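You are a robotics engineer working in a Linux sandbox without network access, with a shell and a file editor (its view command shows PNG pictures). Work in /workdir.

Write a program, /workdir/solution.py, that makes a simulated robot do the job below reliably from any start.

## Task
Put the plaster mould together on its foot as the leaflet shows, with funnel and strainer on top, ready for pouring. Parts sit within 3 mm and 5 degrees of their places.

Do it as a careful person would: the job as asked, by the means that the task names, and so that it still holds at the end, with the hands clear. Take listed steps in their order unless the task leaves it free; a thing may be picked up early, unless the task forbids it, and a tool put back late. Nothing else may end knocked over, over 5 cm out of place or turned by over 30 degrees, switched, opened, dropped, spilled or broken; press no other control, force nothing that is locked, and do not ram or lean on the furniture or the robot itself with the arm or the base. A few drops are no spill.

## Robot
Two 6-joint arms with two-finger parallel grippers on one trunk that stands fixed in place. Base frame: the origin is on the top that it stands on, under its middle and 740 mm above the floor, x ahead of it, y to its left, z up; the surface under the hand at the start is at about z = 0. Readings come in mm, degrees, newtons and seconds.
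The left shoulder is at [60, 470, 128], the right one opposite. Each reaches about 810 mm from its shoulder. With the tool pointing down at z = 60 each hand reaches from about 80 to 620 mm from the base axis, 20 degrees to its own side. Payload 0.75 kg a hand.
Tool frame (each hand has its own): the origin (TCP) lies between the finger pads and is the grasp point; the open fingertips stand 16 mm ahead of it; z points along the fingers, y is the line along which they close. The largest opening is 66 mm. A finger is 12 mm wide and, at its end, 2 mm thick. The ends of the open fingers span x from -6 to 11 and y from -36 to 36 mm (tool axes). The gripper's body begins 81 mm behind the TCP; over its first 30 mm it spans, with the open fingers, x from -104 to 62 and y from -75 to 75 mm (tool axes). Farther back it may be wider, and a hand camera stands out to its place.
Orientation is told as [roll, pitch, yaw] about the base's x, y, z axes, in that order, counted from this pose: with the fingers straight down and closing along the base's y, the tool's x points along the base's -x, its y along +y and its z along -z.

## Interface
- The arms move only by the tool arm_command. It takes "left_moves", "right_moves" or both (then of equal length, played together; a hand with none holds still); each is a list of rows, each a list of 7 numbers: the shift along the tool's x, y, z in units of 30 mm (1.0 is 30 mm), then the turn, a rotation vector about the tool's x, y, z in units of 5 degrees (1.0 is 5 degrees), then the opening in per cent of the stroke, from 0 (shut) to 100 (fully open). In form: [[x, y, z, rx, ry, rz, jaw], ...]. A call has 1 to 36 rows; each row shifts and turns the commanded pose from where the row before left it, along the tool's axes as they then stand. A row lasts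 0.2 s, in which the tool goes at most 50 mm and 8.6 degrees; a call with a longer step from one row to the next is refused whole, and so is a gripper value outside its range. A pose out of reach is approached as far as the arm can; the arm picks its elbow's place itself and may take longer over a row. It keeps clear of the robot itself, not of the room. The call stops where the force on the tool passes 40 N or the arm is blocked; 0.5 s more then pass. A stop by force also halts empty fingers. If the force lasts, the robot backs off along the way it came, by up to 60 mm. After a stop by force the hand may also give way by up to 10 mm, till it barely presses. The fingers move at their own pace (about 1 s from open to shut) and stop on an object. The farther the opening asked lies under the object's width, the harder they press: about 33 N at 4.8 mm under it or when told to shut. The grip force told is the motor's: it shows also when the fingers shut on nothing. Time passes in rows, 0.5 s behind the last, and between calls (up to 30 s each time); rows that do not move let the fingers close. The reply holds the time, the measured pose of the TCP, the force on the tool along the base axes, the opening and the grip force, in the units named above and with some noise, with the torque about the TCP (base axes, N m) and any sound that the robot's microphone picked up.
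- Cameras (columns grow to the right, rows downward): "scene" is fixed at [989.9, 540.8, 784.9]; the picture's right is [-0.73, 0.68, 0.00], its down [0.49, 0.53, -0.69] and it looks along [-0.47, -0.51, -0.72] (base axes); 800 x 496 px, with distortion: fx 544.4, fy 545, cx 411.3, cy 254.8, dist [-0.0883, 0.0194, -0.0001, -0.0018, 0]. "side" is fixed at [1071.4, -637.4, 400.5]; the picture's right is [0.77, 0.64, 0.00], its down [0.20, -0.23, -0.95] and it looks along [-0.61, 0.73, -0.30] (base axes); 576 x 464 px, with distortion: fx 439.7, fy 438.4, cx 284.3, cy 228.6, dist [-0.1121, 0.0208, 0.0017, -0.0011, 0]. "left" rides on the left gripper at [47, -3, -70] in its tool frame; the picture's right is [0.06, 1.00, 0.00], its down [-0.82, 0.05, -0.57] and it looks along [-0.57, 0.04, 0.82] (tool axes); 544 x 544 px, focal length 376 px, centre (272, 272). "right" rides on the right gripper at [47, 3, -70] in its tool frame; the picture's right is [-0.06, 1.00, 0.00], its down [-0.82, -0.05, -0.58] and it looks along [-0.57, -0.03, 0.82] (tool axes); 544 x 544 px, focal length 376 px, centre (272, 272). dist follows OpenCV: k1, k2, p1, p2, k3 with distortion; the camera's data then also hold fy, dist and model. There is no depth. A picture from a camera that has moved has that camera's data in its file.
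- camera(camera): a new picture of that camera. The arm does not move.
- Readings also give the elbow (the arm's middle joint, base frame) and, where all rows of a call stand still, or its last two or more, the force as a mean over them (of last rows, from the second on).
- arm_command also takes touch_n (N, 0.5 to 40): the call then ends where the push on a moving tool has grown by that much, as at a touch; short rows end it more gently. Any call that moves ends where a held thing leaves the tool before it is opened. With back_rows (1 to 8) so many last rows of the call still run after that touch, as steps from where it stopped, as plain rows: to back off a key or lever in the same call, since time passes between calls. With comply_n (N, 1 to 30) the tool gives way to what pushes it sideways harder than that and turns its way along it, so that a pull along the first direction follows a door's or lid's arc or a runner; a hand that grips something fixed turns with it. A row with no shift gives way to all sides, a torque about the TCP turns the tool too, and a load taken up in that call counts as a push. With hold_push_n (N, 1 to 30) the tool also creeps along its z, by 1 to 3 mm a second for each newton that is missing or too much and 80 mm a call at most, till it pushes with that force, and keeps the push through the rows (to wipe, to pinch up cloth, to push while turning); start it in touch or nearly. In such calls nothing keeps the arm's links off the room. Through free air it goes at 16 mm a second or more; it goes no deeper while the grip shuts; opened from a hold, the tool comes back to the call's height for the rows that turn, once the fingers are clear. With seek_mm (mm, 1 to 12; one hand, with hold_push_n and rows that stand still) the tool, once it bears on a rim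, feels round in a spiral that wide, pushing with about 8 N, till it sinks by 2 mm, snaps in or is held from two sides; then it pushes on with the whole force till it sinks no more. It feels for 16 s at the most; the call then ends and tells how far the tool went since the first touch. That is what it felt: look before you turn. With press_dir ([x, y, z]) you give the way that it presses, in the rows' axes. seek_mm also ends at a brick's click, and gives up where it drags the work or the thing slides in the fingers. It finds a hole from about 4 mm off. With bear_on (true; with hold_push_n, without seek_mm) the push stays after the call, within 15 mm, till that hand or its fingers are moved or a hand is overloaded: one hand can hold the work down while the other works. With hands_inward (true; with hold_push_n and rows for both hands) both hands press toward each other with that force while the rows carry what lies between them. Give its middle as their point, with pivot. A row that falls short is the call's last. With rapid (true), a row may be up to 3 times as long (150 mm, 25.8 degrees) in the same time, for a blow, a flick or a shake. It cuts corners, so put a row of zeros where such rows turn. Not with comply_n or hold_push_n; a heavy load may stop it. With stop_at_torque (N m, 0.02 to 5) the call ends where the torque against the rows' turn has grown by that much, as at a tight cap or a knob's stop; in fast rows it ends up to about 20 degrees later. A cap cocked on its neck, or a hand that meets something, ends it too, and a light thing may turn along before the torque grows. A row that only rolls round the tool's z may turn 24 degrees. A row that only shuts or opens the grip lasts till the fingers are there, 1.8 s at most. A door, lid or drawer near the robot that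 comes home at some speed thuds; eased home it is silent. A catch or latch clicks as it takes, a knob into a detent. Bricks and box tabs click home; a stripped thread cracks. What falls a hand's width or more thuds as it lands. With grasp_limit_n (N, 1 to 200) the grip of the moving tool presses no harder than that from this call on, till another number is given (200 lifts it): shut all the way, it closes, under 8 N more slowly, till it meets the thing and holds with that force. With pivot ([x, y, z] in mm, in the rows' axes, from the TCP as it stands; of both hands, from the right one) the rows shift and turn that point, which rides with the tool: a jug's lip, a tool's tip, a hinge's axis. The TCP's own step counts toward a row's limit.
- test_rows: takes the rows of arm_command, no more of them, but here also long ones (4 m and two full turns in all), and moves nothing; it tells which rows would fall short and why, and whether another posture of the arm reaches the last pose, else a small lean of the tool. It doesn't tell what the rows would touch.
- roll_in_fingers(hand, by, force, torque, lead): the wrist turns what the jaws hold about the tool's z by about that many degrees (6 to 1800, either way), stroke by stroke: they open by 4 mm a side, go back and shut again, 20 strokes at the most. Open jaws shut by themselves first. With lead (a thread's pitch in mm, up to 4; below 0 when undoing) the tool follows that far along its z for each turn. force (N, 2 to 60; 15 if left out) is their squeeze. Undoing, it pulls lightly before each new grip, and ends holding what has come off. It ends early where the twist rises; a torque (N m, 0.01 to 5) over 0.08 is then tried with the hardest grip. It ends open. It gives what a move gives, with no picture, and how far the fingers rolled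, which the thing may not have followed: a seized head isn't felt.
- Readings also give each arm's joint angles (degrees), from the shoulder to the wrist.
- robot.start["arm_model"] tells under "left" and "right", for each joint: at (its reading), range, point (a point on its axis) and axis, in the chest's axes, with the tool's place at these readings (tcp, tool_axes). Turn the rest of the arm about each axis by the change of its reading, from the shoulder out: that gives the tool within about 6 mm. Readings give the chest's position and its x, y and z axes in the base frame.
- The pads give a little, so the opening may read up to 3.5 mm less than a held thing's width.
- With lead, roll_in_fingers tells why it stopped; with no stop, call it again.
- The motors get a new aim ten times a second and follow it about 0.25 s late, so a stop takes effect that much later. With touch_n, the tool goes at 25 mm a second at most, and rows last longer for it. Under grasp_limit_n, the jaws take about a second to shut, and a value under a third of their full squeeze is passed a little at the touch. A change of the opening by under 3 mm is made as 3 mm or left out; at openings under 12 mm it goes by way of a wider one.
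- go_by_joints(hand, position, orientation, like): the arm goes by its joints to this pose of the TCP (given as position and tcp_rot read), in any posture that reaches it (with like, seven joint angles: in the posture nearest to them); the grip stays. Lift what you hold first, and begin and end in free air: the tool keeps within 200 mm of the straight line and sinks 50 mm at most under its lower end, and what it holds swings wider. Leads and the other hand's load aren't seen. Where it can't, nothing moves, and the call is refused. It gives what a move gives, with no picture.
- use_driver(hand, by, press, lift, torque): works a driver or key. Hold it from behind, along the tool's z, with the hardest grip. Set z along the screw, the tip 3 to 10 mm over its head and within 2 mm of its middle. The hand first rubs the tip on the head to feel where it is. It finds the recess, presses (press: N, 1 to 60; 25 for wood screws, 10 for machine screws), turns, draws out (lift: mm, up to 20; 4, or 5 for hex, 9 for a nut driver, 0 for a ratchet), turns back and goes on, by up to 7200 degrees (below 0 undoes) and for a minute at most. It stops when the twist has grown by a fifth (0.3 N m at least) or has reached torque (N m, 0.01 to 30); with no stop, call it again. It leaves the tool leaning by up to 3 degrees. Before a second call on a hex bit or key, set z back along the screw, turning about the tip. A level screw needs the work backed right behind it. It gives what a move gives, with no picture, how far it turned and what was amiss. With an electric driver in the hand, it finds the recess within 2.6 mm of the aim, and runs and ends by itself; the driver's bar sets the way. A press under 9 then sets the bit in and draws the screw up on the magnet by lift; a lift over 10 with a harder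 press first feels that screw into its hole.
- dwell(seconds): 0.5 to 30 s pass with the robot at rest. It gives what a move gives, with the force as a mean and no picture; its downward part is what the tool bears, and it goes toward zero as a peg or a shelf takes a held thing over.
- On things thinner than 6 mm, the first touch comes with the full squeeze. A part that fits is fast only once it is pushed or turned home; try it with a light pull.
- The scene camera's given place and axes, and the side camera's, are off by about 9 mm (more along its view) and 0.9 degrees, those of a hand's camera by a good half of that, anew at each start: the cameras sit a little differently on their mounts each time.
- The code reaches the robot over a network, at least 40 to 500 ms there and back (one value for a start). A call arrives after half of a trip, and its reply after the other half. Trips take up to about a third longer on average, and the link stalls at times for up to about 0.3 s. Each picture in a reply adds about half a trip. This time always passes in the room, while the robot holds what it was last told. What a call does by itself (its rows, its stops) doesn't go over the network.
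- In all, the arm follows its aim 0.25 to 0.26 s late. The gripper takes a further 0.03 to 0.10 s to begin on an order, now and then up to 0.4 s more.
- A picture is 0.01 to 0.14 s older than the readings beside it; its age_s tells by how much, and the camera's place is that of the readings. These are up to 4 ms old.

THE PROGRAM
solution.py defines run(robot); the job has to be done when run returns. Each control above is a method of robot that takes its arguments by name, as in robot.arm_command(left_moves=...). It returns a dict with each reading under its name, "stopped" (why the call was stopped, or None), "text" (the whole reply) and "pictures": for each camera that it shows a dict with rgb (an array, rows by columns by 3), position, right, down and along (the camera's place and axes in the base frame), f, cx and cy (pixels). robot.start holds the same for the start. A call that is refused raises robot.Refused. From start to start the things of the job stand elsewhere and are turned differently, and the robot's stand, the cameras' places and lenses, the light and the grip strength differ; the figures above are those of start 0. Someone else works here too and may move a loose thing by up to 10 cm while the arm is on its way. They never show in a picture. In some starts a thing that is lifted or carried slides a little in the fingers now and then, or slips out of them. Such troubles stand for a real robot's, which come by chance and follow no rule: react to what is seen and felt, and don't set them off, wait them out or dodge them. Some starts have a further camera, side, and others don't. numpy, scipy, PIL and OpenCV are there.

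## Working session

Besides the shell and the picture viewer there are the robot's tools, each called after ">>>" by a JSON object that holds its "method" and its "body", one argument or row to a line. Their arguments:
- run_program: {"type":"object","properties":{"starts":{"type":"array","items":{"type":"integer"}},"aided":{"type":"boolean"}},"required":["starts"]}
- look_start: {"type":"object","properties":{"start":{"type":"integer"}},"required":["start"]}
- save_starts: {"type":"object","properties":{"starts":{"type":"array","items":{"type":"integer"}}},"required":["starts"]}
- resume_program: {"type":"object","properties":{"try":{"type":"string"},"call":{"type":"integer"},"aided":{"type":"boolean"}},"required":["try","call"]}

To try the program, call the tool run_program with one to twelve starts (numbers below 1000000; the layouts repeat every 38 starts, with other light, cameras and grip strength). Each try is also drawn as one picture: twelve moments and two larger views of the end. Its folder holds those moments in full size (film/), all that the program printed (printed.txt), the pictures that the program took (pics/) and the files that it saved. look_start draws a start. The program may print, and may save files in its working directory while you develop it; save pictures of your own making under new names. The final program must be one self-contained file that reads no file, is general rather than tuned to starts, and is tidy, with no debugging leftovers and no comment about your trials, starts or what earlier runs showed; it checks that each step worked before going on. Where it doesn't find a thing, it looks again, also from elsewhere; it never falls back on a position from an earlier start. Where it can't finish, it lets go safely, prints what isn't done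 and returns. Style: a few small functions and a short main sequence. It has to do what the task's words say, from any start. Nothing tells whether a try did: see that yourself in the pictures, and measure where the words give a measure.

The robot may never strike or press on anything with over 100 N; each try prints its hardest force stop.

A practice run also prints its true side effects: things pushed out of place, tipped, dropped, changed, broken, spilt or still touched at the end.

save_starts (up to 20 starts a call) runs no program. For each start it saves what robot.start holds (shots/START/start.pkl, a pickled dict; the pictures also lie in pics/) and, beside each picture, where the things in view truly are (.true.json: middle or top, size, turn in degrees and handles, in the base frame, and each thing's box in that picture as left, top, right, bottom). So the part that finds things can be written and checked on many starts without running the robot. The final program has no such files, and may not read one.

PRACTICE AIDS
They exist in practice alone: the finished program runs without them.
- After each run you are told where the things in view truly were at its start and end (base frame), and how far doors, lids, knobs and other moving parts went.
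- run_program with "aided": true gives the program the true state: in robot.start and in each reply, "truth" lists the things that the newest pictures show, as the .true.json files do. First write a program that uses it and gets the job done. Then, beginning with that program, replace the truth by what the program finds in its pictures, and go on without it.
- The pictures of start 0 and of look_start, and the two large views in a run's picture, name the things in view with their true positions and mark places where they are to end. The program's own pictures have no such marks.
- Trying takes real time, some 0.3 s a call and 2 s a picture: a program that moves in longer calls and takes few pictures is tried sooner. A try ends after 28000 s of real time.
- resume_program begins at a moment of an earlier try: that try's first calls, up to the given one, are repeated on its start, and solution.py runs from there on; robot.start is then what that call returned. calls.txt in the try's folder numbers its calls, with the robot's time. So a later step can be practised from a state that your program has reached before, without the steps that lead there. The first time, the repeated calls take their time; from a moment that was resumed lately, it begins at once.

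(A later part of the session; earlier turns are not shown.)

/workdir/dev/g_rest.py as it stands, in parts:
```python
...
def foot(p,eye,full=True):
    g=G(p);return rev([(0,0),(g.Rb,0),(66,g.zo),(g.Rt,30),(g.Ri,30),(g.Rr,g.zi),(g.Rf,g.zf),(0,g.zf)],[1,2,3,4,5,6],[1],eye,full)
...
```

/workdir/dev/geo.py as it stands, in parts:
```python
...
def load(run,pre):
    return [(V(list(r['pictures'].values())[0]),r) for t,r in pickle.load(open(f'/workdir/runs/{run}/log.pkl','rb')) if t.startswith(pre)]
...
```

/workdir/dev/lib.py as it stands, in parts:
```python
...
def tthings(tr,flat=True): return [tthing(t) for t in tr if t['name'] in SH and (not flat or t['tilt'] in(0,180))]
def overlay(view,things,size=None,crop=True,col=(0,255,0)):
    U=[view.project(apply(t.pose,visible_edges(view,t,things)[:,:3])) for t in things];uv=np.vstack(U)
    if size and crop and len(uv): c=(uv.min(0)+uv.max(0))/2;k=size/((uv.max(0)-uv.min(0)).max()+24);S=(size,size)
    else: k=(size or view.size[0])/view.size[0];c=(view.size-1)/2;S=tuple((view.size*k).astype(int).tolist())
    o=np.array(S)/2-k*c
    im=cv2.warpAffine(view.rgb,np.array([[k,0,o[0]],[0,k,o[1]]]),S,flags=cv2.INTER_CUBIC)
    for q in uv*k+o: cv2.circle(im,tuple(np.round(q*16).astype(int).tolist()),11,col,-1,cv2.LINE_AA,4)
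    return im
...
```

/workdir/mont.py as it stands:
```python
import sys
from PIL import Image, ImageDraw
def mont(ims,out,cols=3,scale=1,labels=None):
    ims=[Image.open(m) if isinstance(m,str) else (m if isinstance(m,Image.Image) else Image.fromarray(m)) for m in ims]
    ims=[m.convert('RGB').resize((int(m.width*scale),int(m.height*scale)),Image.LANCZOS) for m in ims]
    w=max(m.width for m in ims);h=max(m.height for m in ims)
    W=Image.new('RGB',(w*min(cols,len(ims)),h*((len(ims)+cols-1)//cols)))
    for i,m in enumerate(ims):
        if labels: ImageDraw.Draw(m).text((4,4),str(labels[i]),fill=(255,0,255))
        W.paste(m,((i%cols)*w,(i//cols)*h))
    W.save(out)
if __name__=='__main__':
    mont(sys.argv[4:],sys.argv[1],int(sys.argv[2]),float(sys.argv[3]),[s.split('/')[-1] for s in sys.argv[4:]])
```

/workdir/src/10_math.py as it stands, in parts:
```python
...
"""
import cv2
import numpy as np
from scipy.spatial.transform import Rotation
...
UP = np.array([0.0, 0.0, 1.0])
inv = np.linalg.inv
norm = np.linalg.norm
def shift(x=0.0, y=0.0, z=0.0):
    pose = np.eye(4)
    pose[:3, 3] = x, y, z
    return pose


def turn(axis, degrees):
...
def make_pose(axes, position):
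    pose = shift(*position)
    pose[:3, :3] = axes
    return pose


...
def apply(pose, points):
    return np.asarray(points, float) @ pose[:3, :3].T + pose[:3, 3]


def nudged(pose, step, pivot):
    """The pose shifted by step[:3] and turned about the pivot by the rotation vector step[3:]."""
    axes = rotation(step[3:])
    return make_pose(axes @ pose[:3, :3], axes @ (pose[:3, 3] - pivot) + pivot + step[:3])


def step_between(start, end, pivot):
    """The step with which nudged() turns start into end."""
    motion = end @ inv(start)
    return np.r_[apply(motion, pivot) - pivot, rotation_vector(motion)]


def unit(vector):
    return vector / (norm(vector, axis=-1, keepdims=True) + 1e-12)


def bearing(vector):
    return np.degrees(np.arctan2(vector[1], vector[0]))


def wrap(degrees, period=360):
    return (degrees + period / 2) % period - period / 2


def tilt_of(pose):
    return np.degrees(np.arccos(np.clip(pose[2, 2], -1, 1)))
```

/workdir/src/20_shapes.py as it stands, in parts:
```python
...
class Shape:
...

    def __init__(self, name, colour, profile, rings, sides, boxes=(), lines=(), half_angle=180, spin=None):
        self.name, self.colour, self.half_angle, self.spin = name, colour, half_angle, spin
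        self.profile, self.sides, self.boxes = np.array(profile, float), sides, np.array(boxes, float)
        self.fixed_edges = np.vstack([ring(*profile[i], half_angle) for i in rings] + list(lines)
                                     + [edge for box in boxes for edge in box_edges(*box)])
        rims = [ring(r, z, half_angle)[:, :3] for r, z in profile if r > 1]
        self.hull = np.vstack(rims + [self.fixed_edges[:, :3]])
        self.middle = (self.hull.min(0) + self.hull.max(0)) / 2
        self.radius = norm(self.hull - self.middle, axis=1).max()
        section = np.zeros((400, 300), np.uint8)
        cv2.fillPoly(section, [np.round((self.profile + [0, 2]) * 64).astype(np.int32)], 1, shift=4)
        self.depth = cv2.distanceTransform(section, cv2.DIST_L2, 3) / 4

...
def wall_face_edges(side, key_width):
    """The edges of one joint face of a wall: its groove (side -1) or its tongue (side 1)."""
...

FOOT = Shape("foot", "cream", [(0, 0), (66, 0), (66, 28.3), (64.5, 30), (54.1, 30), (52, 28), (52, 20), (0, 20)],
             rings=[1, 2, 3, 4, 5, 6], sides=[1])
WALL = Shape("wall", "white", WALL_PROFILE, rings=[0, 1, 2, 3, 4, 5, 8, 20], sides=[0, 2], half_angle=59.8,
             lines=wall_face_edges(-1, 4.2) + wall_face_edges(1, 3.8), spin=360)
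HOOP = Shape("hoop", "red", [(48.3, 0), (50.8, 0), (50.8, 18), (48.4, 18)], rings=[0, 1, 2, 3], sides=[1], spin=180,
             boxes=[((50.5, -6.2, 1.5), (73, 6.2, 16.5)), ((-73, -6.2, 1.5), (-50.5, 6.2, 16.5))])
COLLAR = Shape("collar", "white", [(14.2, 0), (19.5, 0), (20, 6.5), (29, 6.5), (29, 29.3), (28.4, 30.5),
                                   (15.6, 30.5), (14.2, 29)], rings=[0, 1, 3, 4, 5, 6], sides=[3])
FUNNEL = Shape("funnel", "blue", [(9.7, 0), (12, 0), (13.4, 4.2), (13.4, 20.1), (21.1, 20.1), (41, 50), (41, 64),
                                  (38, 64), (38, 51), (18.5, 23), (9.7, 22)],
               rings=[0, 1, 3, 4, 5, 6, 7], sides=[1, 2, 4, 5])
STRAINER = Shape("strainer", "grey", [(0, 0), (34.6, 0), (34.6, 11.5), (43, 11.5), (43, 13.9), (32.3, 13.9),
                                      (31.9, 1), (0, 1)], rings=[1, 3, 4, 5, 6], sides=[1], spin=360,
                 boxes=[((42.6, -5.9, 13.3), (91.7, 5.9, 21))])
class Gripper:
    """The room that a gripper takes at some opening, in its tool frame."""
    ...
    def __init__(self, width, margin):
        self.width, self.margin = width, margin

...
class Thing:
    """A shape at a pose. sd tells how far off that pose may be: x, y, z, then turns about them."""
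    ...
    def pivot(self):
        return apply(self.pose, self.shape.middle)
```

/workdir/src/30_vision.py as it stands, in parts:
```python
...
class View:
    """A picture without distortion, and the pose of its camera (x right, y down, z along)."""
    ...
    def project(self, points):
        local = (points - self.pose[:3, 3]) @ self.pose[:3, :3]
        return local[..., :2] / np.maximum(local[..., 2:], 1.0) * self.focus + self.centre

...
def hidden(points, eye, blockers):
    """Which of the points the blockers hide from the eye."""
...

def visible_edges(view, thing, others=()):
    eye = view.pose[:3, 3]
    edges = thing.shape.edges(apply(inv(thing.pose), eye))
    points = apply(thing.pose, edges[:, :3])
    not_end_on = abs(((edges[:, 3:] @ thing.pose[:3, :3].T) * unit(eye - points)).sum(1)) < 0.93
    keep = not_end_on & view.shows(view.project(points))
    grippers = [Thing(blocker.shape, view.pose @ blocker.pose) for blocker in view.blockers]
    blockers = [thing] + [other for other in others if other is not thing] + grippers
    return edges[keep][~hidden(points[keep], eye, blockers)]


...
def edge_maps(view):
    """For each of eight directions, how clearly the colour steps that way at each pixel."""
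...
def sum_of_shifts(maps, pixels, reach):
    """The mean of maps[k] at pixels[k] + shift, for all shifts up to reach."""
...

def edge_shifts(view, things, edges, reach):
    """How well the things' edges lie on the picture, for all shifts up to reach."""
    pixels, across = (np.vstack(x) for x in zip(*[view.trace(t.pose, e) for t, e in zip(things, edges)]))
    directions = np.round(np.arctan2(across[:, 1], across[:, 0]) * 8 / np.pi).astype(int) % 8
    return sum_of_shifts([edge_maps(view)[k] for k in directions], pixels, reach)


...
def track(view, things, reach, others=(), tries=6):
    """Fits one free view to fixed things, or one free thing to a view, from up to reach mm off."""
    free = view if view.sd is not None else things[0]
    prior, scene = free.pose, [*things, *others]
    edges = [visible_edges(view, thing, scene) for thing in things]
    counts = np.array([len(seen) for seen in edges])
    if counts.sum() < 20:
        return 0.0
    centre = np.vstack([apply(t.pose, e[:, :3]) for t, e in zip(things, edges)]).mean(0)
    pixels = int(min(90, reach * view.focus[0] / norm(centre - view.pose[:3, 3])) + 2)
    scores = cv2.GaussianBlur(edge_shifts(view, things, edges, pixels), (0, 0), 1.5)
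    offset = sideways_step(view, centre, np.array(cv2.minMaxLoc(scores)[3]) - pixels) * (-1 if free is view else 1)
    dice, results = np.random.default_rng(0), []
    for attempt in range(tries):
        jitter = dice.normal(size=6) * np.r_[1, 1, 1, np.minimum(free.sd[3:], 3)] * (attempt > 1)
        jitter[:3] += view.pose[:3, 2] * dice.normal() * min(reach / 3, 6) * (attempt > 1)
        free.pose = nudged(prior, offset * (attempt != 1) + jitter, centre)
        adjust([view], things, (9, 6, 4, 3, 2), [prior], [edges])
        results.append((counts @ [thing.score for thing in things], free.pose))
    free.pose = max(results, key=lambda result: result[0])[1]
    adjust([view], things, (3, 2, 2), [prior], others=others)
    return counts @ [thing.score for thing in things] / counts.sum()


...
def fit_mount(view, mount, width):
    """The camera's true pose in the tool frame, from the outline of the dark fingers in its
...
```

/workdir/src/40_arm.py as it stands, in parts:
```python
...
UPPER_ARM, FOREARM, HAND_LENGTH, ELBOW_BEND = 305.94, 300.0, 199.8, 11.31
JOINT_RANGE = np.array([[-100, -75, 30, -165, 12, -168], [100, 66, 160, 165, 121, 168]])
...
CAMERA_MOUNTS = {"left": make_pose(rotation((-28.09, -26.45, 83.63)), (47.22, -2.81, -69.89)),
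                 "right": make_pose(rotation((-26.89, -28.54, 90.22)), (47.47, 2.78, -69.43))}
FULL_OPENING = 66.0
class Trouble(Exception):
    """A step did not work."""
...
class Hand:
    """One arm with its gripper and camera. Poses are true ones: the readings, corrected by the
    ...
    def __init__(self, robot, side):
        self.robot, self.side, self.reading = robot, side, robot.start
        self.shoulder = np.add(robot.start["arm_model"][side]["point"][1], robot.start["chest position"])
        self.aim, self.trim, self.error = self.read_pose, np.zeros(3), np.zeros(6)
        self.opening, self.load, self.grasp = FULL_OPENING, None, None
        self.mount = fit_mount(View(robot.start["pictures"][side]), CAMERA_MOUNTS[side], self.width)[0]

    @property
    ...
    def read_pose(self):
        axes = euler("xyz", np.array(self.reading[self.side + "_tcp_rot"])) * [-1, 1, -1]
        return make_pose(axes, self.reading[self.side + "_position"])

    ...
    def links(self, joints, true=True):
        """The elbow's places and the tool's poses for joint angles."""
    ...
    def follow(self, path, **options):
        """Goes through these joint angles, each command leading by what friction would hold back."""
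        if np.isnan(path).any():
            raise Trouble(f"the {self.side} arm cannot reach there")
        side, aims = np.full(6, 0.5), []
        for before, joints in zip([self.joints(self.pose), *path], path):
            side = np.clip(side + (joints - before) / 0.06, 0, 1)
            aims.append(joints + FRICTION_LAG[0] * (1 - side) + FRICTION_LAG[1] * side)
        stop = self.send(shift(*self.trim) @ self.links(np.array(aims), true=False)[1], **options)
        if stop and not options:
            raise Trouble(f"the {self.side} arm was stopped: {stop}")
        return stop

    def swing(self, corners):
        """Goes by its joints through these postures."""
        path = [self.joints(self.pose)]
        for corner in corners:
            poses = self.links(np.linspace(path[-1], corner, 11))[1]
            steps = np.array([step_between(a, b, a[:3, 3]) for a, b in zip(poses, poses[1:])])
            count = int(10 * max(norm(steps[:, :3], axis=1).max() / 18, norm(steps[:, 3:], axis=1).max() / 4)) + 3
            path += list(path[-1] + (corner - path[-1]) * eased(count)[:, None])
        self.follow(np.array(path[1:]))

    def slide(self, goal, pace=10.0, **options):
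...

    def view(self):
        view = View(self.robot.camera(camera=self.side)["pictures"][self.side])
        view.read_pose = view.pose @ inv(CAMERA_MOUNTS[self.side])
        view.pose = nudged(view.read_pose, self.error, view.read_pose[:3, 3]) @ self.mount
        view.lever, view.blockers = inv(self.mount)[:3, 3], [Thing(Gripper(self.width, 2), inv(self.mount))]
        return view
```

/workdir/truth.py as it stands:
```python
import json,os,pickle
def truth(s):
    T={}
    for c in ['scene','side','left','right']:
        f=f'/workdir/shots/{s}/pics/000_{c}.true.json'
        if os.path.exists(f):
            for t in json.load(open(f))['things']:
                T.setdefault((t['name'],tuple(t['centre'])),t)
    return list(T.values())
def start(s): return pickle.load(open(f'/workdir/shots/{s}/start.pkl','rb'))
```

View /workdir/v/a.png

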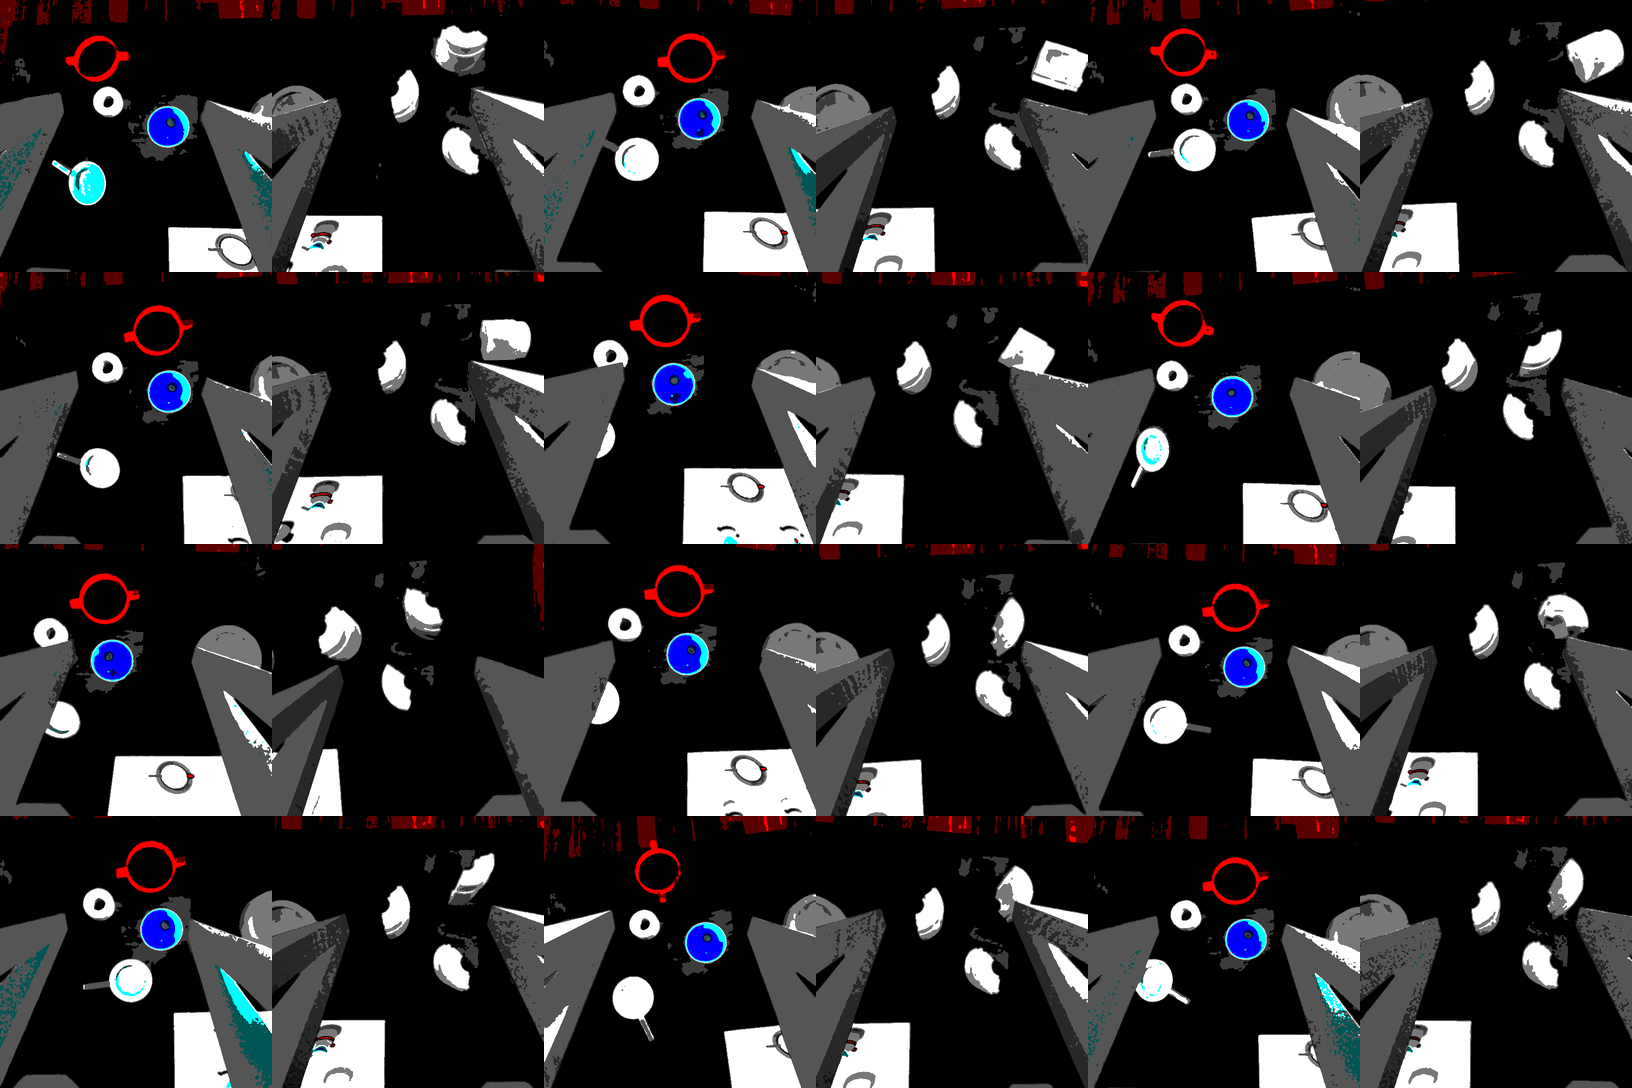

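```bash
cd /workdir; python - <<'E'
s=open('src/20_shapes.py').read()
s=s.replace('''    def __init__(self, name, colour, profile, rings, sides, boxes=(), lines=(), half_angle=180, spin=None):
        self.name, self.colour, self.half_angle, self.spin = name, colour, half_angle, spin
''','''    def __init__(self, name, colour, profile, rings, sides, boxes=(), lines=(), half_angle=180, spin=0, rests=(0,)):
        self.name, self.colour, self.half_angle, self.spin = name, colour, half_angle, spin
''')
s=s.replace('''        section = np.zeros((400, 300), np.uint8)
''','''        self.rests = [shift(*-np.r_[apply(pose, self.middle)[:2], apply(pose, self.hull)[:, 2].min()]) @ pose
                      for pose in (turn("y", angle) for angle in rests)]
        section = np.zeros((400, 300), np.uint8)
''')
s=s.replace('"foot", "cream"','"foot", "pale"').replace('"wall", "white"','"wall", "pale"').replace('"collar", "white"','"collar", "pale"').replace('"strainer", "grey"','"strainer", "pale"')
s=s.replace("wall_face_edges(1, 3.8), spin=360)","wall_face_edges(1, 3.8), spin=360, rests=(0, 90, -90))")
s=s.replace("sides=[1, 2, 4, 5])","sides=[1, 2, 4, 5], rests=(180,))")
open('src/20_shapes.py','w').write(s)
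s=open('src/30_vision.py').read()
s=s.replace('''def edge_shifts(view, things, edges, reach):''','''def edge_shifts(view, maps, things, edges, reach):''')
s=s.replace("sum_of_shifts([edge_maps(view)[k] for k in directions]","sum_of_shifts([maps[k] for k in directions]")
s=s.replace("edge_shifts(view, things, edges, pixels)","edge_shifts(view, edge_maps(view), things, edges, pixels)")
s=s.replace("def visible_edges(view, thing, others=()):","def visible_edges(view, thing, others=(), every=1):")
s=s.replace("thing.shape.edges(apply(inv(thing.pose), eye))\n","thing.shape.edges(apply(inv(thing.pose), eye))[::every]\n")
open('src/30_vision.py','w').write(s)
E
cat > src/35_find.py <<'E'
# ---------------------------------------------------------------- finding parts on the table

WORK_AREA = np.array([[240, -640], [720, 640]])
LOOSE = np.array([12, 12, 8, 4, 4, 8.0])


def grown(mask, pixels):
    return cv2.dilate(mask.astype(np.uint8), cv2.getStructuringElement(cv2.MORPH_ELLIPSE, (2 * pixels + 1,) * 2)) > 0


def colour_masks(view):
    """Where the picture is paler, bluer or redder than the wood, in the work area and clear of the fingers."""
    log = np.log(cv2.GaussianBlur(view.smooth, (0, 0), 1) + 5)
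    lit = log.mean(2) > np.median(log.mean(2))
    blue, red = (tint - np.median(tint[lit]) for tint in (log[..., 2] - log[..., 0], log[..., 0] - log[..., 1]))
    grid = np.stack(np.meshgrid(*(np.arange(4, size, 8) for size in view.size)), -1)
    ground = view.ground(grid, 20)
    covered = hidden(ground.reshape(-1, 3), view.pose[:3, 3], grippers_in(view)).reshape(grid.shape[:2])
    free = ~grown(covered, 1) & ((ground[..., :2] > WORK_AREA[0]) & (ground[..., :2] < WORK_AREA[1])).all(-1)
    free = cv2.resize(free.astype(np.uint8), view.size, interpolation=cv2.INTER_NEAREST) > 0
    masks = {"pale": (blue > 0.135) & (blue < 0.62), "blue": blue > 0.62, "red": red > 0.27}
    return {colour: mask & free for colour, mask in masks.items()}, free


def silhouette(view, thing):
    outline = cv2.convexHull(view.project(apply(thing.pose, thing.shape.hull)).clip(-5000, 5000).astype(np.int32))
    return cv2.fillConvexPoly(np.zeros(view.rgb.shape[:2], np.uint8), outline, 1) > 0


def resting_things(shape, place):
    """The ways in which a shape may rest at a place."""
    for rest in shape.rests:
        for yaw in range(0, (shape.spin or 1) if abs(rest[2, 2]) > 0.99 else 360, 18):
            yield Thing(shape, shift(*place) @ turn("z", yaw) @ rest, LOOSE)


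def explain(view, maps, seed, shapes, known):
    """The resting part that best explains the picture round a pixel."""
    guesses = []
    for shape in shapes:
        for thing in resting_things(shape, (0, 0, 5)):
            thing.pose = shift(*(view.ground(seed, thing.pivot[2]) - thing.pivot)) @ thing.pose
            edges = visible_edges(view, thing, known, every=2)
            if len(edges) > 30:
                reach = int(45 * view.focus[0] / norm(thing.pivot - view.pose[:3, 3]))
                _, best, _, place = cv2.minMaxLoc(edge_shifts(view, maps, [thing], [edges], reach))
                middle = view.ground(view.project(thing.pivot) + place - reach, thing.pivot[2])
                thing.pose = shift(*(middle - thing.pivot)) @ thing.pose
                guesses.append((best * len(edges) ** 0.3, thing))
    ranked = [thing for _, thing in sorted(guesses, key=lambda guess: -guess[0])]
    trials = [thing for shape in shapes for thing in [t for t in ranked[:20] if t.shape is shape][:4]]
    for thing in trials:
        track(view, [thing], 5, known, tries=3)
    return trials


def find_parts(view, shapes, known):
    """The parts of these shapes that the picture shows beside the known things."""
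    (masks, free), found = colour_masks(view), []
    for colour, mask in masks.items():
        wanted = [shape for shape in shapes if shape.colour == colour]
        near = grown(mask, 4) | ~free
        maps = [cv2.GaussianBlur(layer * near - 0.5 * ~near, (0, 0), 1.5) for layer in edge_maps(view)]
        left = ~grown(~grown(mask, 50), 50) if colour == "red" else ~grown(~grown(mask, 3), 3)
        for thing in known:
            left &= ~grown(silhouette(view, thing), 10)
        for _ in range(8 if wanted else 0):
            _, depth, _, seed = cv2.minMaxLoc(cv2.distanceTransform(left.astype(np.uint8), cv2.DIST_L2, 3))
            if depth < 9:
                break
            blob = cv2.connectedComponents(left.astype(np.uint8))[1]
            blob = blob == blob[seed[::-1]]
            seed = np.clip(np.mean(np.nonzero(blob), 1)[::-1], np.subtract(seed, 30), np.add(seed, 30))
            trials = explain(view, maps, seed, wanted, [*known, *found])
            merits = []
            for thing in trials:
                shown = silhouette(view, thing)
                overlap = (shown & blob).sum() / max(1, (shown & free | blob).sum())
                merits.append(thing.score * overlap ** 0.5)
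                thing.info = (round(thing.score, 2), round(overlap, 2), round((shown & free).sum() / shown.sum(), 2))
            if trials and max(merits) > 0.3:
                found.append(trials[np.argmax(merits)])
                found[-1].rivals = sorted(np.round(merits, 2).tolist())[::-1][:5]
                left &= ~grown(silhouette(view, found[-1]), 10)
            else:
                left &= ~blob
    return found


E
python - <<'E'
s=open('/workdir/src/30_vision.py').read()
s=s.replace('''    grippers = [Thing(blocker.shape, view.pose @ blocker.pose) for blocker in view.blockers]
    blockers = [thing] + [other for other in others if other is not thing] + grippers
''','''    blockers = [thing] + [other for other in others if other is not thing] + grippers_in(view)
''')
s=s.replace('''def visible_edges(''','''def grippers_in(view):
    return [Thing(blocker.shape, view.pose @ blocker.pose) for blocker in view.blockers]


def visible_edges(''')
open('/workdir/src/30_vision.py','w').write(s)
E
cd dev; cat > t7.py <<'E'
from lib import *
S=[int(a) for a in sys.argv[1:]] or [42,54,57,69,72,74,39,45,47,50,61,71];ims=[]
class Rb:
    def camera(s,camera): return s.r
for k,s in enumerate(S):
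    st,L=pickle.load(open(f'../runs/010_start{s}/log.pkl','rb'));rb=Rb();rb.start=st
    H={x:Hand(rb,x) for x in('left','right')}
    for side,r,rd in L[:6]:
        rb.r=r;H[side].reading=rd;v=H[side].view();t0=time.time()
        F=find_parts(v,[FOOT,WALL,HOOP,COLLAR,FUNNEL,STRAINER],[])
        T=tthings(r['truth'],False);o=''
        for f in F:
            t=min(T,key=lambda t:norm(t.pivot-f.pivot));d=norm(t.pivot-f.pivot)
            yaw=wrap(bearing(f.pose[:,0])-bearing(t.pose[:,0]),f.shape.spin) if f.shape.spin else 0
            bad=t.shape is not f.shape or d>40 or (abs(yaw)>12 and tilt_of(f.pose)<45)
            o+=' %s%s %.2f/%.2f/%.1f'%('!!' if bad else '',f.shape.name[:4],*f.info)+(' d%.0f y%.0f t%.0f'%(d,yaw,tilt_of(f.pose)) if bad else '')
        print(s,side[0],'%.1fs'%(time.time()-t0),o);ims.append(overlay(v,F,400,False) if F else v.rgb[:400,:400])
mont(ims[:12],'../v/a.png',4)
E
python t7.py 42 54 57 39
```

```text
42 l 2.1s  stra 0.67/0.78/1.0 !!stra 0.64/0.35/0.1 d69 y124 t2 coll 0.84/0.86/0.9 hoop 0.83/0.90/1.0
42 l 2.8s  stra 0.57/0.79/0.9 !!coll 0.56/0.91/0.3 d15 y0 t3 coll 0.85/0.87/1.0 funn 0.88/0.94/1.0 hoop 0.46/0.75/1.0
42 l 1.1s  foot 0.69/0.93/0.3 funn 0.79/0.95/1.0 hoop 0.50/0.82/1.0
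42 r 2.0s  wall 0.88/0.88/1.0 wall 0.69/0.95/1.0 !!coll 0.51/0.83/0.2 d42 y0 t1
42 r 3.1s  wall 0.89/0.90/1.0 wall 0.92/0.97/0.9 wall 0.84/0.92/1.0 !!wall 0.64/0.78/0.2 d29 y-58 t92 !!wall 0.43/0.85/0.3 d243 y159 t97
42 r 2.4s  foot 0.68/0.96/0.9 wall 0.93/0.92/1.0 !!coll 0.44/0.69/0.3 d80 y0 t2
54 l 1.7s  stra 0.72/0.78/1.0 coll 0.77/0.85/1.0 hoop 0.72/0.58/1.0
54 l 2.7s  stra 0.81/0.93/0.8 !!stra 0.59/0.63/0.2 d32 y-19 t1 !!wall 0.38/0.77/0.3 d234 y-97 t97 coll 0.79/0.88/1.0 funn 0.77/0.94/1.0 hoop 0.74/0.90/1.0
54 l 2.3s  foot 0.59/0.95/0.7 coll 0.77/0.97/0.6 funn 0.61/0.97/0.5 hoop 0.72/0.90/1.0
54 r 1.9s  wall 0.86/0.98/1.0 wall 0.67/0.96/0.9 wall 0.86/0.89/0.5
54 r 3.5s  wall 0.86/0.96/1.0 wall 0.91/0.94/1.0 wall 0.83/0.91/1.0 foot 0.74/0.91/0.4 !!wall 0.45/0.97/0.4 d223 y139 t84
54 r 2.5s  foot 0.69/0.95/0.7 wall 0.72/0.93/0.5
57 l 2.3s  !!stra 0.88/0.83/0.5 d61 y-147 t2 coll 0.83/0.84/1.0 funn 0.80/0.92/0.2 hoop 0.79/0.87/1.0
57 l 2.8s  foot 0.66/0.94/0.6 stra 0.85/0.81/1.0 coll 0.82/0.88/1.0 !!wall 0.44/0.97/0.2 d247 y-146 t89 funn 0.85/0.94/1.0 hoop 0.77/0.89/1.0
57 l 3.4s  foot 0.71/0.95/0.6 !!wall 0.50/0.39/0.3 d257 y-5 t85 !!wall 0.74/0.60/0.1 d243 y-20 t89 !!wall 0.39/0.79/0.2 d252 y151 t88 coll 0.86/0.93/0.2 funn 0.72/0.96/0.8 hoop 0.76/0.93/1.0
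57 r 2.2s  wall 0.89/0.97/1.0 wall 0.63/0.96/1.0 wall 0.83/0.89/0.5
57 r 3.2s  wall 0.91/0.97/1.0 wall 0.81/0.92/1.0 wall 0.86/0.94/1.0 foot 0.64/0.97/0.3 !!wall 0.43/0.98/0.4 d253 y69 t90
57 r 1.8s  foot 0.64/0.95/0.6 wall 0.76/0.83/0.3
39 l 2.9s  stra 0.57/0.75/1.0 !!stra 0.54/0.90/0.3 d37 y72 t1 !!wall 0.77/0.83/0.1 d202 y-6 t81 coll 0.82/0.86/1.0 funn 0.66/0.96/0.5 hoop 0.85/0.89/1.0
39 l 4.2s  foot 0.78/0.97/0.3 !!wall 0.41/0.53/0.3 d248 y114 t91 coll 0.86/0.93/0.5 !!wall 0.51/0.39/0.3 d207 y-105 t90 !!wall 0.55/0.82/0.2 d52 y-147 t3 funn 0.81/0.94/1.0 hoop 0.84/0.89/1.0
39 l 4.3s  foot 0.65/0.96/1.0 wall 0.82/0.88/0.7 !!wall 0.65/0.25/0.3 d251 y52 t88 !!wall 0.51/0.70/0.4 d239 y50 t89 !!stra 0.45/0.61/0.4 d247 y-129 t2 !!wall 0.55/0.43/0.1 d258 y-141 t89 hoop 0.78/0.91/1.0
39 r 1.4s  wall 0.90/0.98/1.0 wall 0.82/0.88/1.0
39 r 2.1s  wall 0.90/0.94/1.0 wall 0.86/0.84/1.0 wall 0.72/0.94/1.0
39 r 3.4s  foot 0.73/0.95/0.7 wall 0.90/0.83/1.0 !!wall 0.52/0.73/0.6 d235 y-132 t90 wall 0.72/0.91/1.0 !!wall 0.62/0.54/0.2 d242 y-115 t89
```

```bash
cd /workdir; python - <<'E'
s=open('src/35_find.py').read()
s=s.replace('''LOOSE = np.array([12, 12, 8, 4, 4, 8.0])

''','''

def loose(shape, reach=12):
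    """How far a resting part may lie off a guess. Flat parts may lean on the edge of a board."""
    lean = 10 if shape in (HOOP, STRAINER) else 3
    return np.array([reach, reach, reach, lean, lean, 8.0])

''')
s=s.replace("@ rest, LOOSE)","@ rest, loose(shape))")
s=s.replace('''    free = ~grown(covered, 1) & ((ground[..., :2] > WORK_AREA[0]) & (ground[..., :2] < WORK_AREA[1])).all(-1)
''','''    free = ~grown(covered, 1) & ((ground[..., :2] > WORK_AREA[0]) & (ground[..., :2] < WORK_AREA[1])).all(-1)
    free &= (ground[..., 0] > LEAFLET_FRONT + 5) | (abs(ground[..., 1] - middle) > LEAFLET_HALF_WIDTH)
''')
s=s.replace("def colour_masks(view):","def colour_masks(view, middle):").replace("colour_masks(view), []","colour_masks(view, middle), []").replace("def find_parts(view, shapes, known):","def find_parts(view, shapes, known, middle):")
s=s.replace("WORK_AREA = np.array([[240, -640], [720, 640]])\n","WORK_AREA = np.array([[200, -660], [720, 660]])\nLEAFLET_FRONT, LEAFLET_HALF_WIDTH = 290, 245\n")
a=s.index("            merits = []");b=s.index("            else:\n                left &= ~blob")
s=s[:a]+'''            best = max(trials, key=lambda thing: merit(view, thing, blob, free), default=None)
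            if best and merit(view, best, blob, free) > 0.42 and free[silhouette(view, best)].mean() > 0.72:
                found.append(best)
                left &= ~grown(silhouette(view, best), 10)
'''+s[b:]
s=s.replace('''def find_parts(''','''def merit(view, thing, blob, free):
    shown = silhouette(view, thing)
    return thing.score * np.sqrt((shown & blob).sum() / max(1, (shown & free | blob).sum()))


def find_parts(''')
open('src/35_find.py','w').write(s)
s=open('src/30_vision.py').read()
s=s.replace("np.minimum(free.sd[3:], 3)] * (attempt > 1)","0.7 * np.minimum(free.sd[3:], [10, 10, 4])] * (attempt > 1)")
open('src/30_vision.py','w').write(s)
s=open('src/40_arm.py').read()
s=s.replace('''        self.mount = fit_mount(View(robot.start["pictures"][side]), CAMERA_MOUNTS[side], self.width)[0]
''','''        self.last_view, self.other = View(robot.start["pictures"][side]), None
        self.mount = fit_mount(self.last_view, CAMERA_MOUNTS[side], self.width)[0]
''')
a=s.index("    def view(self):")
s=s[:a]+'''    def view(self):
        view = View(self.robot.camera(camera=self.side)["pictures"][self.side])
        view.read_pose = view.pose @ inv(CAMERA_MOUNTS[self.side])
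        view.pose = nudged(view.read_pose, self.error, view.read_pose[:3, 3]) @ self.mount
        view.lever = inv(self.mount)[:3, 3]
        view.blockers = [Thing(Gripper(self.width, 1.5), inv(self.mount)),
                         Thing(Gripper(self.other.width, 3), inv(view.pose) @ self.other.pose)]
        self.last_view = view
        return view

    def believe(self, view):
        """Takes the pose of a fitted view for where the hand truly is."""
        self.error = step_between(view.read_pose, view.pose @ inv(self.mount), view.read_pose[:3, 3])


'''
s=s.replace('''        self.follow(np.array(path[1:]))
''','''        self.follow(np.array(path[1:]))
''')
s=s.replace('''        if stop and not options:
            raise Trouble(f"the {self.side} arm was stopped: {stop}")
        return stop
''','''        if self.load:
            self.load.pose = self.pose @ inv(self.grasp)
        if stop and not options:
            raise Trouble(f"the {self.side} arm was stopped: {stop}")
        return stop
''')
open('src/40_arm.py','w').write(s)
E
cat > src/50_room.py <<'E'
# ---------------------------------------------------------------- keeping clear

BOARD_TOP = 10
HAND_BOXES = np.array([[(-104, -75, -135), (62, 75, -81)], [(30, -22, -95), (66, 22, -56)]], float)
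HAND_CORNERS = np.array([np.where([k & 1, k & 2, k & 4], high, low) for low, high in HAND_BOXES for k in range(8)])


class Bench:
    """The two hands, the parts found so far, and those of them that are built into the mould."""

    def __init__(self, robot):
        self.robot, self.hands = robot, [Hand(robot, "left"), Hand(robot, "right")]
        self.hands[0].other, self.hands[1].other = self.hands[::-1]
        self.things, self.built, self.middle = [], [], 0.0

    def obstacles(self, hand, skip=()):
        """Points that the hand has to keep clear of, each followed by the room to leave round it."""
        leaflet = [(LEAFLET_FRONT - 0.52 * z, self.middle + y, z) for z in range(0, 271, 30)
                   for y in np.linspace(-LEAFLET_HALF_WIDTH, LEAFLET_HALF_WIDTH, 15)]
        elbow, pose = hand.other.links(hand.other.joints(hand.other.pose))
        groups = [(apply(thing.pose, thing.shape.sparse), 0) for thing in self.things
                  if thing not in skip and thing is not hand.load]
        groups += [(leaflet, 0), (apply(pose, HAND_POINTS), 12), (apply(pose, fingertips(hand.other.width)), 0),
                   (np.linspace(elbow, apply(pose, (0, 0, -HAND_LENGTH)), 8), 60)]
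        return np.vstack([np.insert(np.array(points, float), 3, room, axis=1) for points, room in groups])


HAND_POINTS = np.array([(x, y, z) for x in np.linspace(-104, 62, 5) for y in np.linspace(-75, 75, 5) for z in (-81, -135)]
                       + [(x, y, z) for x in (-25, 25) for y in (-45, 45) for z in (-45, -190)] + [(55, 0, -56)])


def fingertips(opening):
    return np.array([(x, side * (opening / 2 + 2), 16) for x in (-1.4, 8.6) for side in (-1, 1)])


def box_gap(points, low, high):
    return np.maximum(low - points, points - high).max(-1)


def rod_gap(points, starts, ends):
    ways, offsets = (ends - starts)[:, None], points - starts[:, None]
    share = np.clip((offsets * ways).sum(-1) / (ways ** 2).sum(-1), 0, 1)
    return norm(offsets - share[..., None] * ways, axis=-1)


def clearance(hand, joints, opening, obstacles):
    """For each posture, how far the arm, its gripper and its load stay from obstacles and boards."""
    elbows, poses = hand.links(joints)
    wrists, points = poses[:, :3, 3] - HAND_LENGTH * poses[:, :3, 2], obstacles[:, :3]
    local = (points - poses[:, None, :3, 3]) @ poses[:, :3, :3]
    x, back, out = local[..., 0], 16 - local[..., 2], abs(local[..., 1]) - np.reshape(opening, (-1, 1)) / 2
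    gaps = [np.max([-back, back - 100, -out, out - 2 - 0.45 * back, -1.4 - 0.36 * back - x, x - 8.6 - 0.25 * back], 0),
            box_gap(local, (-45, -45, -230), (45, 45, -81)), rod_gap(points, elbows, wrists) - 45]
    gaps += [box_gap(local, *box) for box in HAND_BOXES]
    if hand.load:
        hull = hand.load.shape.hull
        gaps.append(box_gap(apply(hand.grasp, local), hull.min(0), hull.max(0)))
    lowest = np.minimum((poses[:, 2, :3] @ HAND_CORNERS.T).min(1) + poses[:, 2, 3], wrists[:, 2] - 45)
    return np.minimum((np.min(gaps, 0) - obstacles[:, 3]).min(1), lowest - BOARD_TOP + 4)


def joint_margin(joints):
    return np.nan_to_num(np.minimum(joints - JOINT_RANGE[0], JOINT_RANGE[1] - joints).min(-1), nan=-99)


def way_clearance(hand, corners, obstacles):
    """How far a way through these postures stays from everything, with more room asked in its middle."""
    counts = [int(abs(b - a).dot([1, 1, 0.8, 0.4, 0.4, 0.25]) / 3) + 2 for a, b in zip(corners, corners[1:])]
    joints = np.vstack([np.linspace(a, b, n) for a, b, n in zip(corners, corners[1:], counts)])
    gaps, poses = clearance(hand, joints, max(hand.width, 1), obstacles), hand.links(joints)[1]
    low = apply(inv(hand.grasp), hand.load.shape.sparse) if hand.load else fingertips(hand.width)
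    gaps = np.minimum(gaps, (poses[:, 2, :3] @ low.T).min(1) + poses[:, 2, 3] - BOARD_TOP + 4)
    from_ends = [gaps[end] - 3 + 0.12 * norm(poses[:, :3, 3] - poses[end, :3, 3], axis=1) for end in (0, -1)]
    return (gaps - np.minimum(np.minimum(*from_ends), 16)).min()


def ways(start, end):
    """Ways from one posture to another, the plain ones first: straight, lifted, or drawn back."""
    yield [start, end]
    for rise in (4, 8, 13, 19, 27):
        for fold in (0, 0.8):
            up = np.array([0, -rise * (1 + fold), rise * 2 * fold, 0, -rise * fold, 0])
            yield [start, start + up, end + up, end]
            yield [start, start + up, end]
            yield [start, end + up, end]
    high = np.array([0, -25, 95, 0, 80, 0.0])
    for swivel in ((start[0] + end[0]) / 2, 0):
        yield [start, start - [0, 15, 0, 0, 0, 0], high + [swivel, 0, 0, 0, 0, 0], end - [0, 15, 0, 0, 0, 0], end]


def travel(bench, hand, goal):
    """Takes the hand to a pose by the first clear way. The other hand makes room if there is none."""
    if joint_margin(hand.joints(goal)) < -5:
        raise Trouble(f"the {hand.side} arm cannot reach there")
    for last_chance in (False, True):
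        obstacles = bench.obstacles(hand)
        for corners in ways(hand.joints(hand.pose), hand.joints(goal)):
            if joint_margin(np.array(corners[1:])).min() > -5 and way_clearance(hand, corners, obstacles) >= 0:
                return hand.swing(corners[1:])
        if last_chance or hand.other.load or np.allclose(goal, home(hand)):
            raise Trouble(f"no clear way for the {hand.side} arm")
        travel(bench, hand.other, home(hand.other))


def looking(hand, eye, target, roll=0, top=UP):
    """The tool pose with the camera at the eye and aimed at the target."""
    along = unit(np.subtract(target, eye))
    right = unit(np.cross(along, top))
    return make_pose(np.column_stack([right, np.cross(along, right), along]), eye) @ turn("z", roll) @ inv(hand.mount)


def overhead(hand, x, y, height=410):
    return looking(hand, (x, y, height), (x + 30, y, 0), top=(1, 0, 0))


def home(hand):
    return overhead(hand, 400, 0.92 * hand.shoulder[1])


def viewpoint(bench, hand, thing, tools, avoid=()):
    """The pose from which the hand's camera best sees a thing and the mould, while the other
    hand is at any of the tool poses. Eyes near those to avoid are left out."""
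    centre = (thing.pivot + [*bench.built[0].pivot[:2], thing.pivot[2] / 2]) / 2
    eyes = [apply(shift(*centre) @ turn("z", azimuth) @ turn("y", -rise), (distance, 0, 0))
            for azimuth in range(0, 360, 15) for rise, distance in ((22, 215), (35, 215), (48, 230), (30, 270))]
    eyes = [eye for eye in eyes if all(norm(eye - old) > 90 for old in avoid)]
    poses = np.array([[looking(hand, eye, centre, roll) for roll in range(0, 360, 45)] for eye in eyes])
    joints, other = hand.joints(poses), hand.other
    elbows = other.links(other.joints(tools))[0]
    obstacles = np.vstack([bench.obstacles(hand)[:-len(HAND_POINTS) - 12]]
                          + [np.insert(apply(tool, HAND_POINTS), 3, 15, axis=1) for tool in tools]
                          + [np.insert(np.linspace(elbow, apply(tool, (0, 0, -HAND_LENGTH)), 8), 3, 60, axis=1)
                             for elbow, tool in zip(elbows, tools)]
                          + [np.insert(apply(thing.pose, thing.shape.sparse), 3, 25, axis=1)])
    ease = np.minimum(joint_margin(joints), 15) - 0.03 * abs(joints - hand.joints(hand.pose))[..., 3:].sum(-1)
    reachable = joint_margin(joints) > 3
    reachable[reachable] = clearance(hand, joints[reachable], FULL_OPENING, obstacles) > 20
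    ease[~reachable] = -np.inf
    view, options = copy.copy(hand.last_view), []
    for row in np.flatnonzero(reachable.any(1)):
        pose = poses[row, ease[row].argmax()]
        view.pose = pose @ hand.mount
        view.blockers = [Thing(Gripper(FULL_OPENING, 2), inv(hand.mount)), Thing(Gripper(35, 3), inv(view.pose) @ tools[0])]
        seen = [len(visible_edges(view, t, [thing, *bench.built], every=4)) for t in (thing, bench.built[0])]
        options.append((seen[0] * seen[1] ** 0.3 * (60 + ease[row].max()) / norm(eyes[row] - centre), pose))
    if not options:
        raise Trouble(f"the {hand.side} hand has nowhere to look from")
    return max(options, key=lambda option: option[0])[1]


E
cat > src/55_grips.py <<'E'
# ---------------------------------------------------------------- choosing grips and routes

Grip = namedtuple("Grip", "pose width cost seats")
Route = namedtuple("Route", "cost hand grip goal kind")
STAND_OFF = 45


def pinches(frames, leans, depth, width, cost=0.0, seats=True):
    """Grips that come along the z of each frame, close along its y and lean about that. The
    fingertips go depth beyond the frame's origin."""
    return [Grip(frame @ turn("y", lean) @ turn("z", flip) @ shift(-3.6, 0, depth - 16), width,
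                 cost + (lean / 30) ** 2, seats) for frame in frames for lean in leans for flip in (0, 180)]


def across(azimuth, radius, z):
    """A frame that looks down on a part and closes along its radius."""
    return turn("z", azimuth) @ shift(radius, 0, z) @ turn("x", 180) @ turn("z", 90)


def astride(azimuth, radius, z):
    """A frame that looks down on a lug or handle and closes across it."""
    return turn("z", azimuth) @ shift(radius, 0, z) @ turn("y", 180)


GRIPS = {
    WALL: pinches([across(0, 30.6, 83)], range(-45, 46, 9), 9, 32)
    + pinches([across(a, 30.6, 83) for a in (-18, 18)], range(-36, 37, 9), 9, 32, 0.3),
    HOOP: pinches([astride(a, 64, 9) for a in (0, 180)], range(-9, 55, 9), 4, 12.4),
    COLLAR: pinches([across(a, 0, 20) for a in range(0, 360, 15)], (0, 12, 24, 36), 4, 58),
    FUNNEL: pinches([across(a, 39, 60) for a in range(0, 360, 15)], range(-36, 37, 12), 6, 4)
    + pinches([across(a, 0, 9) @ turn("x", 180) for a in range(0, 360, 30)], (0, 20, 40), 4, 26.8, seats=False),
    STRAINER: pinches([astride(0, 58, 18)], range(-36, 55, 9), 3, 11.8),
}


def opening_for(width):
    return np.minimum(width + 15, FULL_OPENING)


def grip_costs(bench, hand, thing, poses, grips, entry=shift(z=0), obstacles=None):
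    """What it costs to hold the thing at each of the poses by each of the grips; inf where the
    hand cannot get there, stand off from there, or reach the entry to there."""
    grasps, openings = np.array([grip.pose for grip in grips]), opening_for(np.array([grip.width for grip in grips]))
    tools = np.array(poses)[:, None] @ grasps
    entries = (np.array(poses) @ entry)[:, None] @ grasps
    joints = hand.joints(np.array([tools, tools @ shift(z=-STAND_OFF), shift(z=25) @ tools, entries]))
    margin = joint_margin(joints).min(0)
    floors = np.array([apply(pose, thing.shape.sparse)[:, 2].min() for pose in poses])[:, None]
    tips = tools[..., 2, 3] + tools[..., 2, :3] @ (3.6, 0, 16) - 5 * abs(tools[..., 2, 0]) \
        - (openings / 2 + 2) * abs(tools[..., 2, 1])
    costs = np.where((margin > 0) & (tips > floors + 1), np.maximum(0, 1 - margin / 12), np.inf)
    obstacles = bench.obstacles(hand, [thing])[:-len(HAND_POINTS) - 12] if obstacles is None else obstacles
    rows, columns = np.nonzero(np.isfinite(costs))
    for first in range(0, len(rows), 200):
        row, column = rows[first:first + 200], columns[first:first + 200]
        gap = np.minimum(*(clearance(hand, stage[row, column], openings[column], obstacles) for stage in joints[:2]))
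        costs[row, column] += np.where(gap > 4, np.maximum(0, 1 - gap / 20), np.inf)
    return costs


E
python - <<'E'
s=open('/workdir/src/10_math.py').read()
s=s.replace("import cv2\n","import copy\nfrom collections import namedtuple\n\nimport cv2\n")
open('/workdir/src/10_math.py','w').write(s)
s=open('/workdir/src/20_shapes.py').read()
s=s.replace('''        self.middle = (self.hull.min(0) + self.hull.max(0)) / 2
''','''        self.sparse = self.hull[np.unique(np.round(self.hull / 19), axis=0, return_index=True)[1]]
        self.middle = (self.hull.min(0) + self.hull.max(0)) / 2
''')
open('/workdir/src/20_shapes.py','w').write(s)
E
cd dev; cat > t8.py <<'E'
from lib import *
class Rb: start=start(0)
b=Bench(Rb);print([len(s.sparse) for s in GRIPS],[len(g) for g in GRIPS.values()])
for s in (3,16,0,1):
    T=tthings(truth(s));foot=[t for t in T if t.shape is FOOT][0];b.things=[foot];b.middle=foot.pose[1,3];print('fy',b.middle)
    base=shift(*foot.pose[:3,3])
    for sh,tg,entry in [(WALL,[turn('z',a)@shift(z=20)],shift(35,0,22)) for a in (120,240,0)]+[(HOOP,[turn('z',a)@shift(z=86) for a in(90,270)],shift(z=40)),(COLLAR,[shift(z=103.5)],shift(z=25)),(FUNNEL,[shift(z=114)],shift(z=35)),(STRAINER,[turn('z',90)@shift(z=166.5)],shift(z=25))]:
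        o=sh.name
        for h in b.hands:
            G=[g for g in GRIPS[sh] if g.seats];t0=time.time()
            c=grip_costs(b,h,Thing(sh,base),[base@t for t in tg],G,entry).min(0)+[g.cost for g in G]
            k=c.argmin();o+='  | %s n=%d cost %.2f lean %.0f %.2fs'%(h.side,np.isfinite(c).sum(),c[k],180-tilt_of(G[k].pose),time.time()-t0)
        print(o)
E
python t8.py
```

```text
[59, 54, 24, 32, 39] [58, 32, 192, 408, 22]
fy -58.0
wall  | left n=0 cost inf lean 45 0.00s  | right n=16 cost 0.36 lean 18 0.00s
wall  | left n=3 cost 2.41 lean 45 0.00s  | right n=29 cost 0.29 lean 9 0.01s
wall  | left n=0 cost inf lean 45 0.00s  | right n=8 cost 1.11 lean 27 0.00s
hoop  | left n=16 cost 0.81 lean 27 0.00s  | right n=28 cost 0.00 lean 0 0.00s
collar  | left n=6 cost 1.44 lean 36 0.00s  | right n=45 cost 0.42 lean 12 0.01s
funnel  | left n=2 cost 2.04 lean 36 0.00s  | right n=66 cost 0.64 lean 24 0.01s
strainer  | left n=6 cost 1.96 lean 36 0.00s  | right n=2 cost 1.96 lean 36 0.00s
fy -10.0
wall  | left n=4 cost 2.19 lean 27 0.00s  | right n=10 cost 0.81 lean 27 0.00s
wall  | left n=7 cost 1.22 lean 27 0.00s  | right n=6 cost 1.14 lean 27 0.00s
wall  | left n=3 cost 1.74 lean 36 0.00s  | right n=4 cost 1.74 lean 36 0.00s
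hoop  | left n=20 cost 0.36 lean 18 0.00s  | right n=24 cost 0.20 lean 9 0.00s
collar  | left n=20 cost 0.83 lean 24 0.00s  | right n=26 cost 0.64 lean 24 0.01s
funnel  | left n=20 cost 1.44 lean 36 0.01s  | right n=35 cost 0.74 lean 24 0.01s
strainer  | left n=8 cost 0.96 lean 27 0.00s  | right n=0 cost inf lean 36 0.00s
fy 40.0
wall  | left n=13 cost 0.66 lean 18 0.00s  | right n=4 cost 1.74 lean 36 0.00s
wall  | left n=15 cost 0.50 lean 18 0.00s  | right n=0 cost inf lean 45 0.00s
wall  | left n=8 cost 1.11 lean 27 0.00s  | right n=0 cost inf lean 45 0.00s
hoop  | left n=28 cost 0.09 lean 9 0.00s  | right n=18 cost 0.81 lean 27 0.00s
collar  | left n=36 cost 0.64 lean 24 0.01s  | right n=11 cost 1.44 lean 36 0.00s
funnel  | left n=52 cost 0.64 lean 24 0.01s  | right n=13 cost 1.44 lean 36 0.00s
strainer  | left n=10 cost 0.38 lean 18 0.00s  | right n=0 cost inf lean 36 0.00s
fy 90.0
wall  | left n=43 cost 0.00 lean 0 0.01s  | right n=0 cost inf lean 45 0.00s
wall  | left n=22 cost 0.18 lean 9 0.00s  | right n=0 cost inf lean 45 0.00s
wall  | left n=12 cost 0.66 lean 18 0.00s  | right n=0 cost inf lean 45 0.00s
hoop  | left n=32 cost 0.00 lean 0 0.01s  | right n=12 cost 1.44 lean 36 0.00s
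collar  | left n=60 cost 0.16 lean 12 0.01s  | right n=0 cost inf lean 0 0.00s
funnel  | left n=91 cost 0.16 lean 12 0.01s  | right n=0 cost inf lean 36 0.00s
strainer  | left n=12 cost 0.10 lean 9 0.00s  | right n=0 cost inf lean 36 0.00s
```

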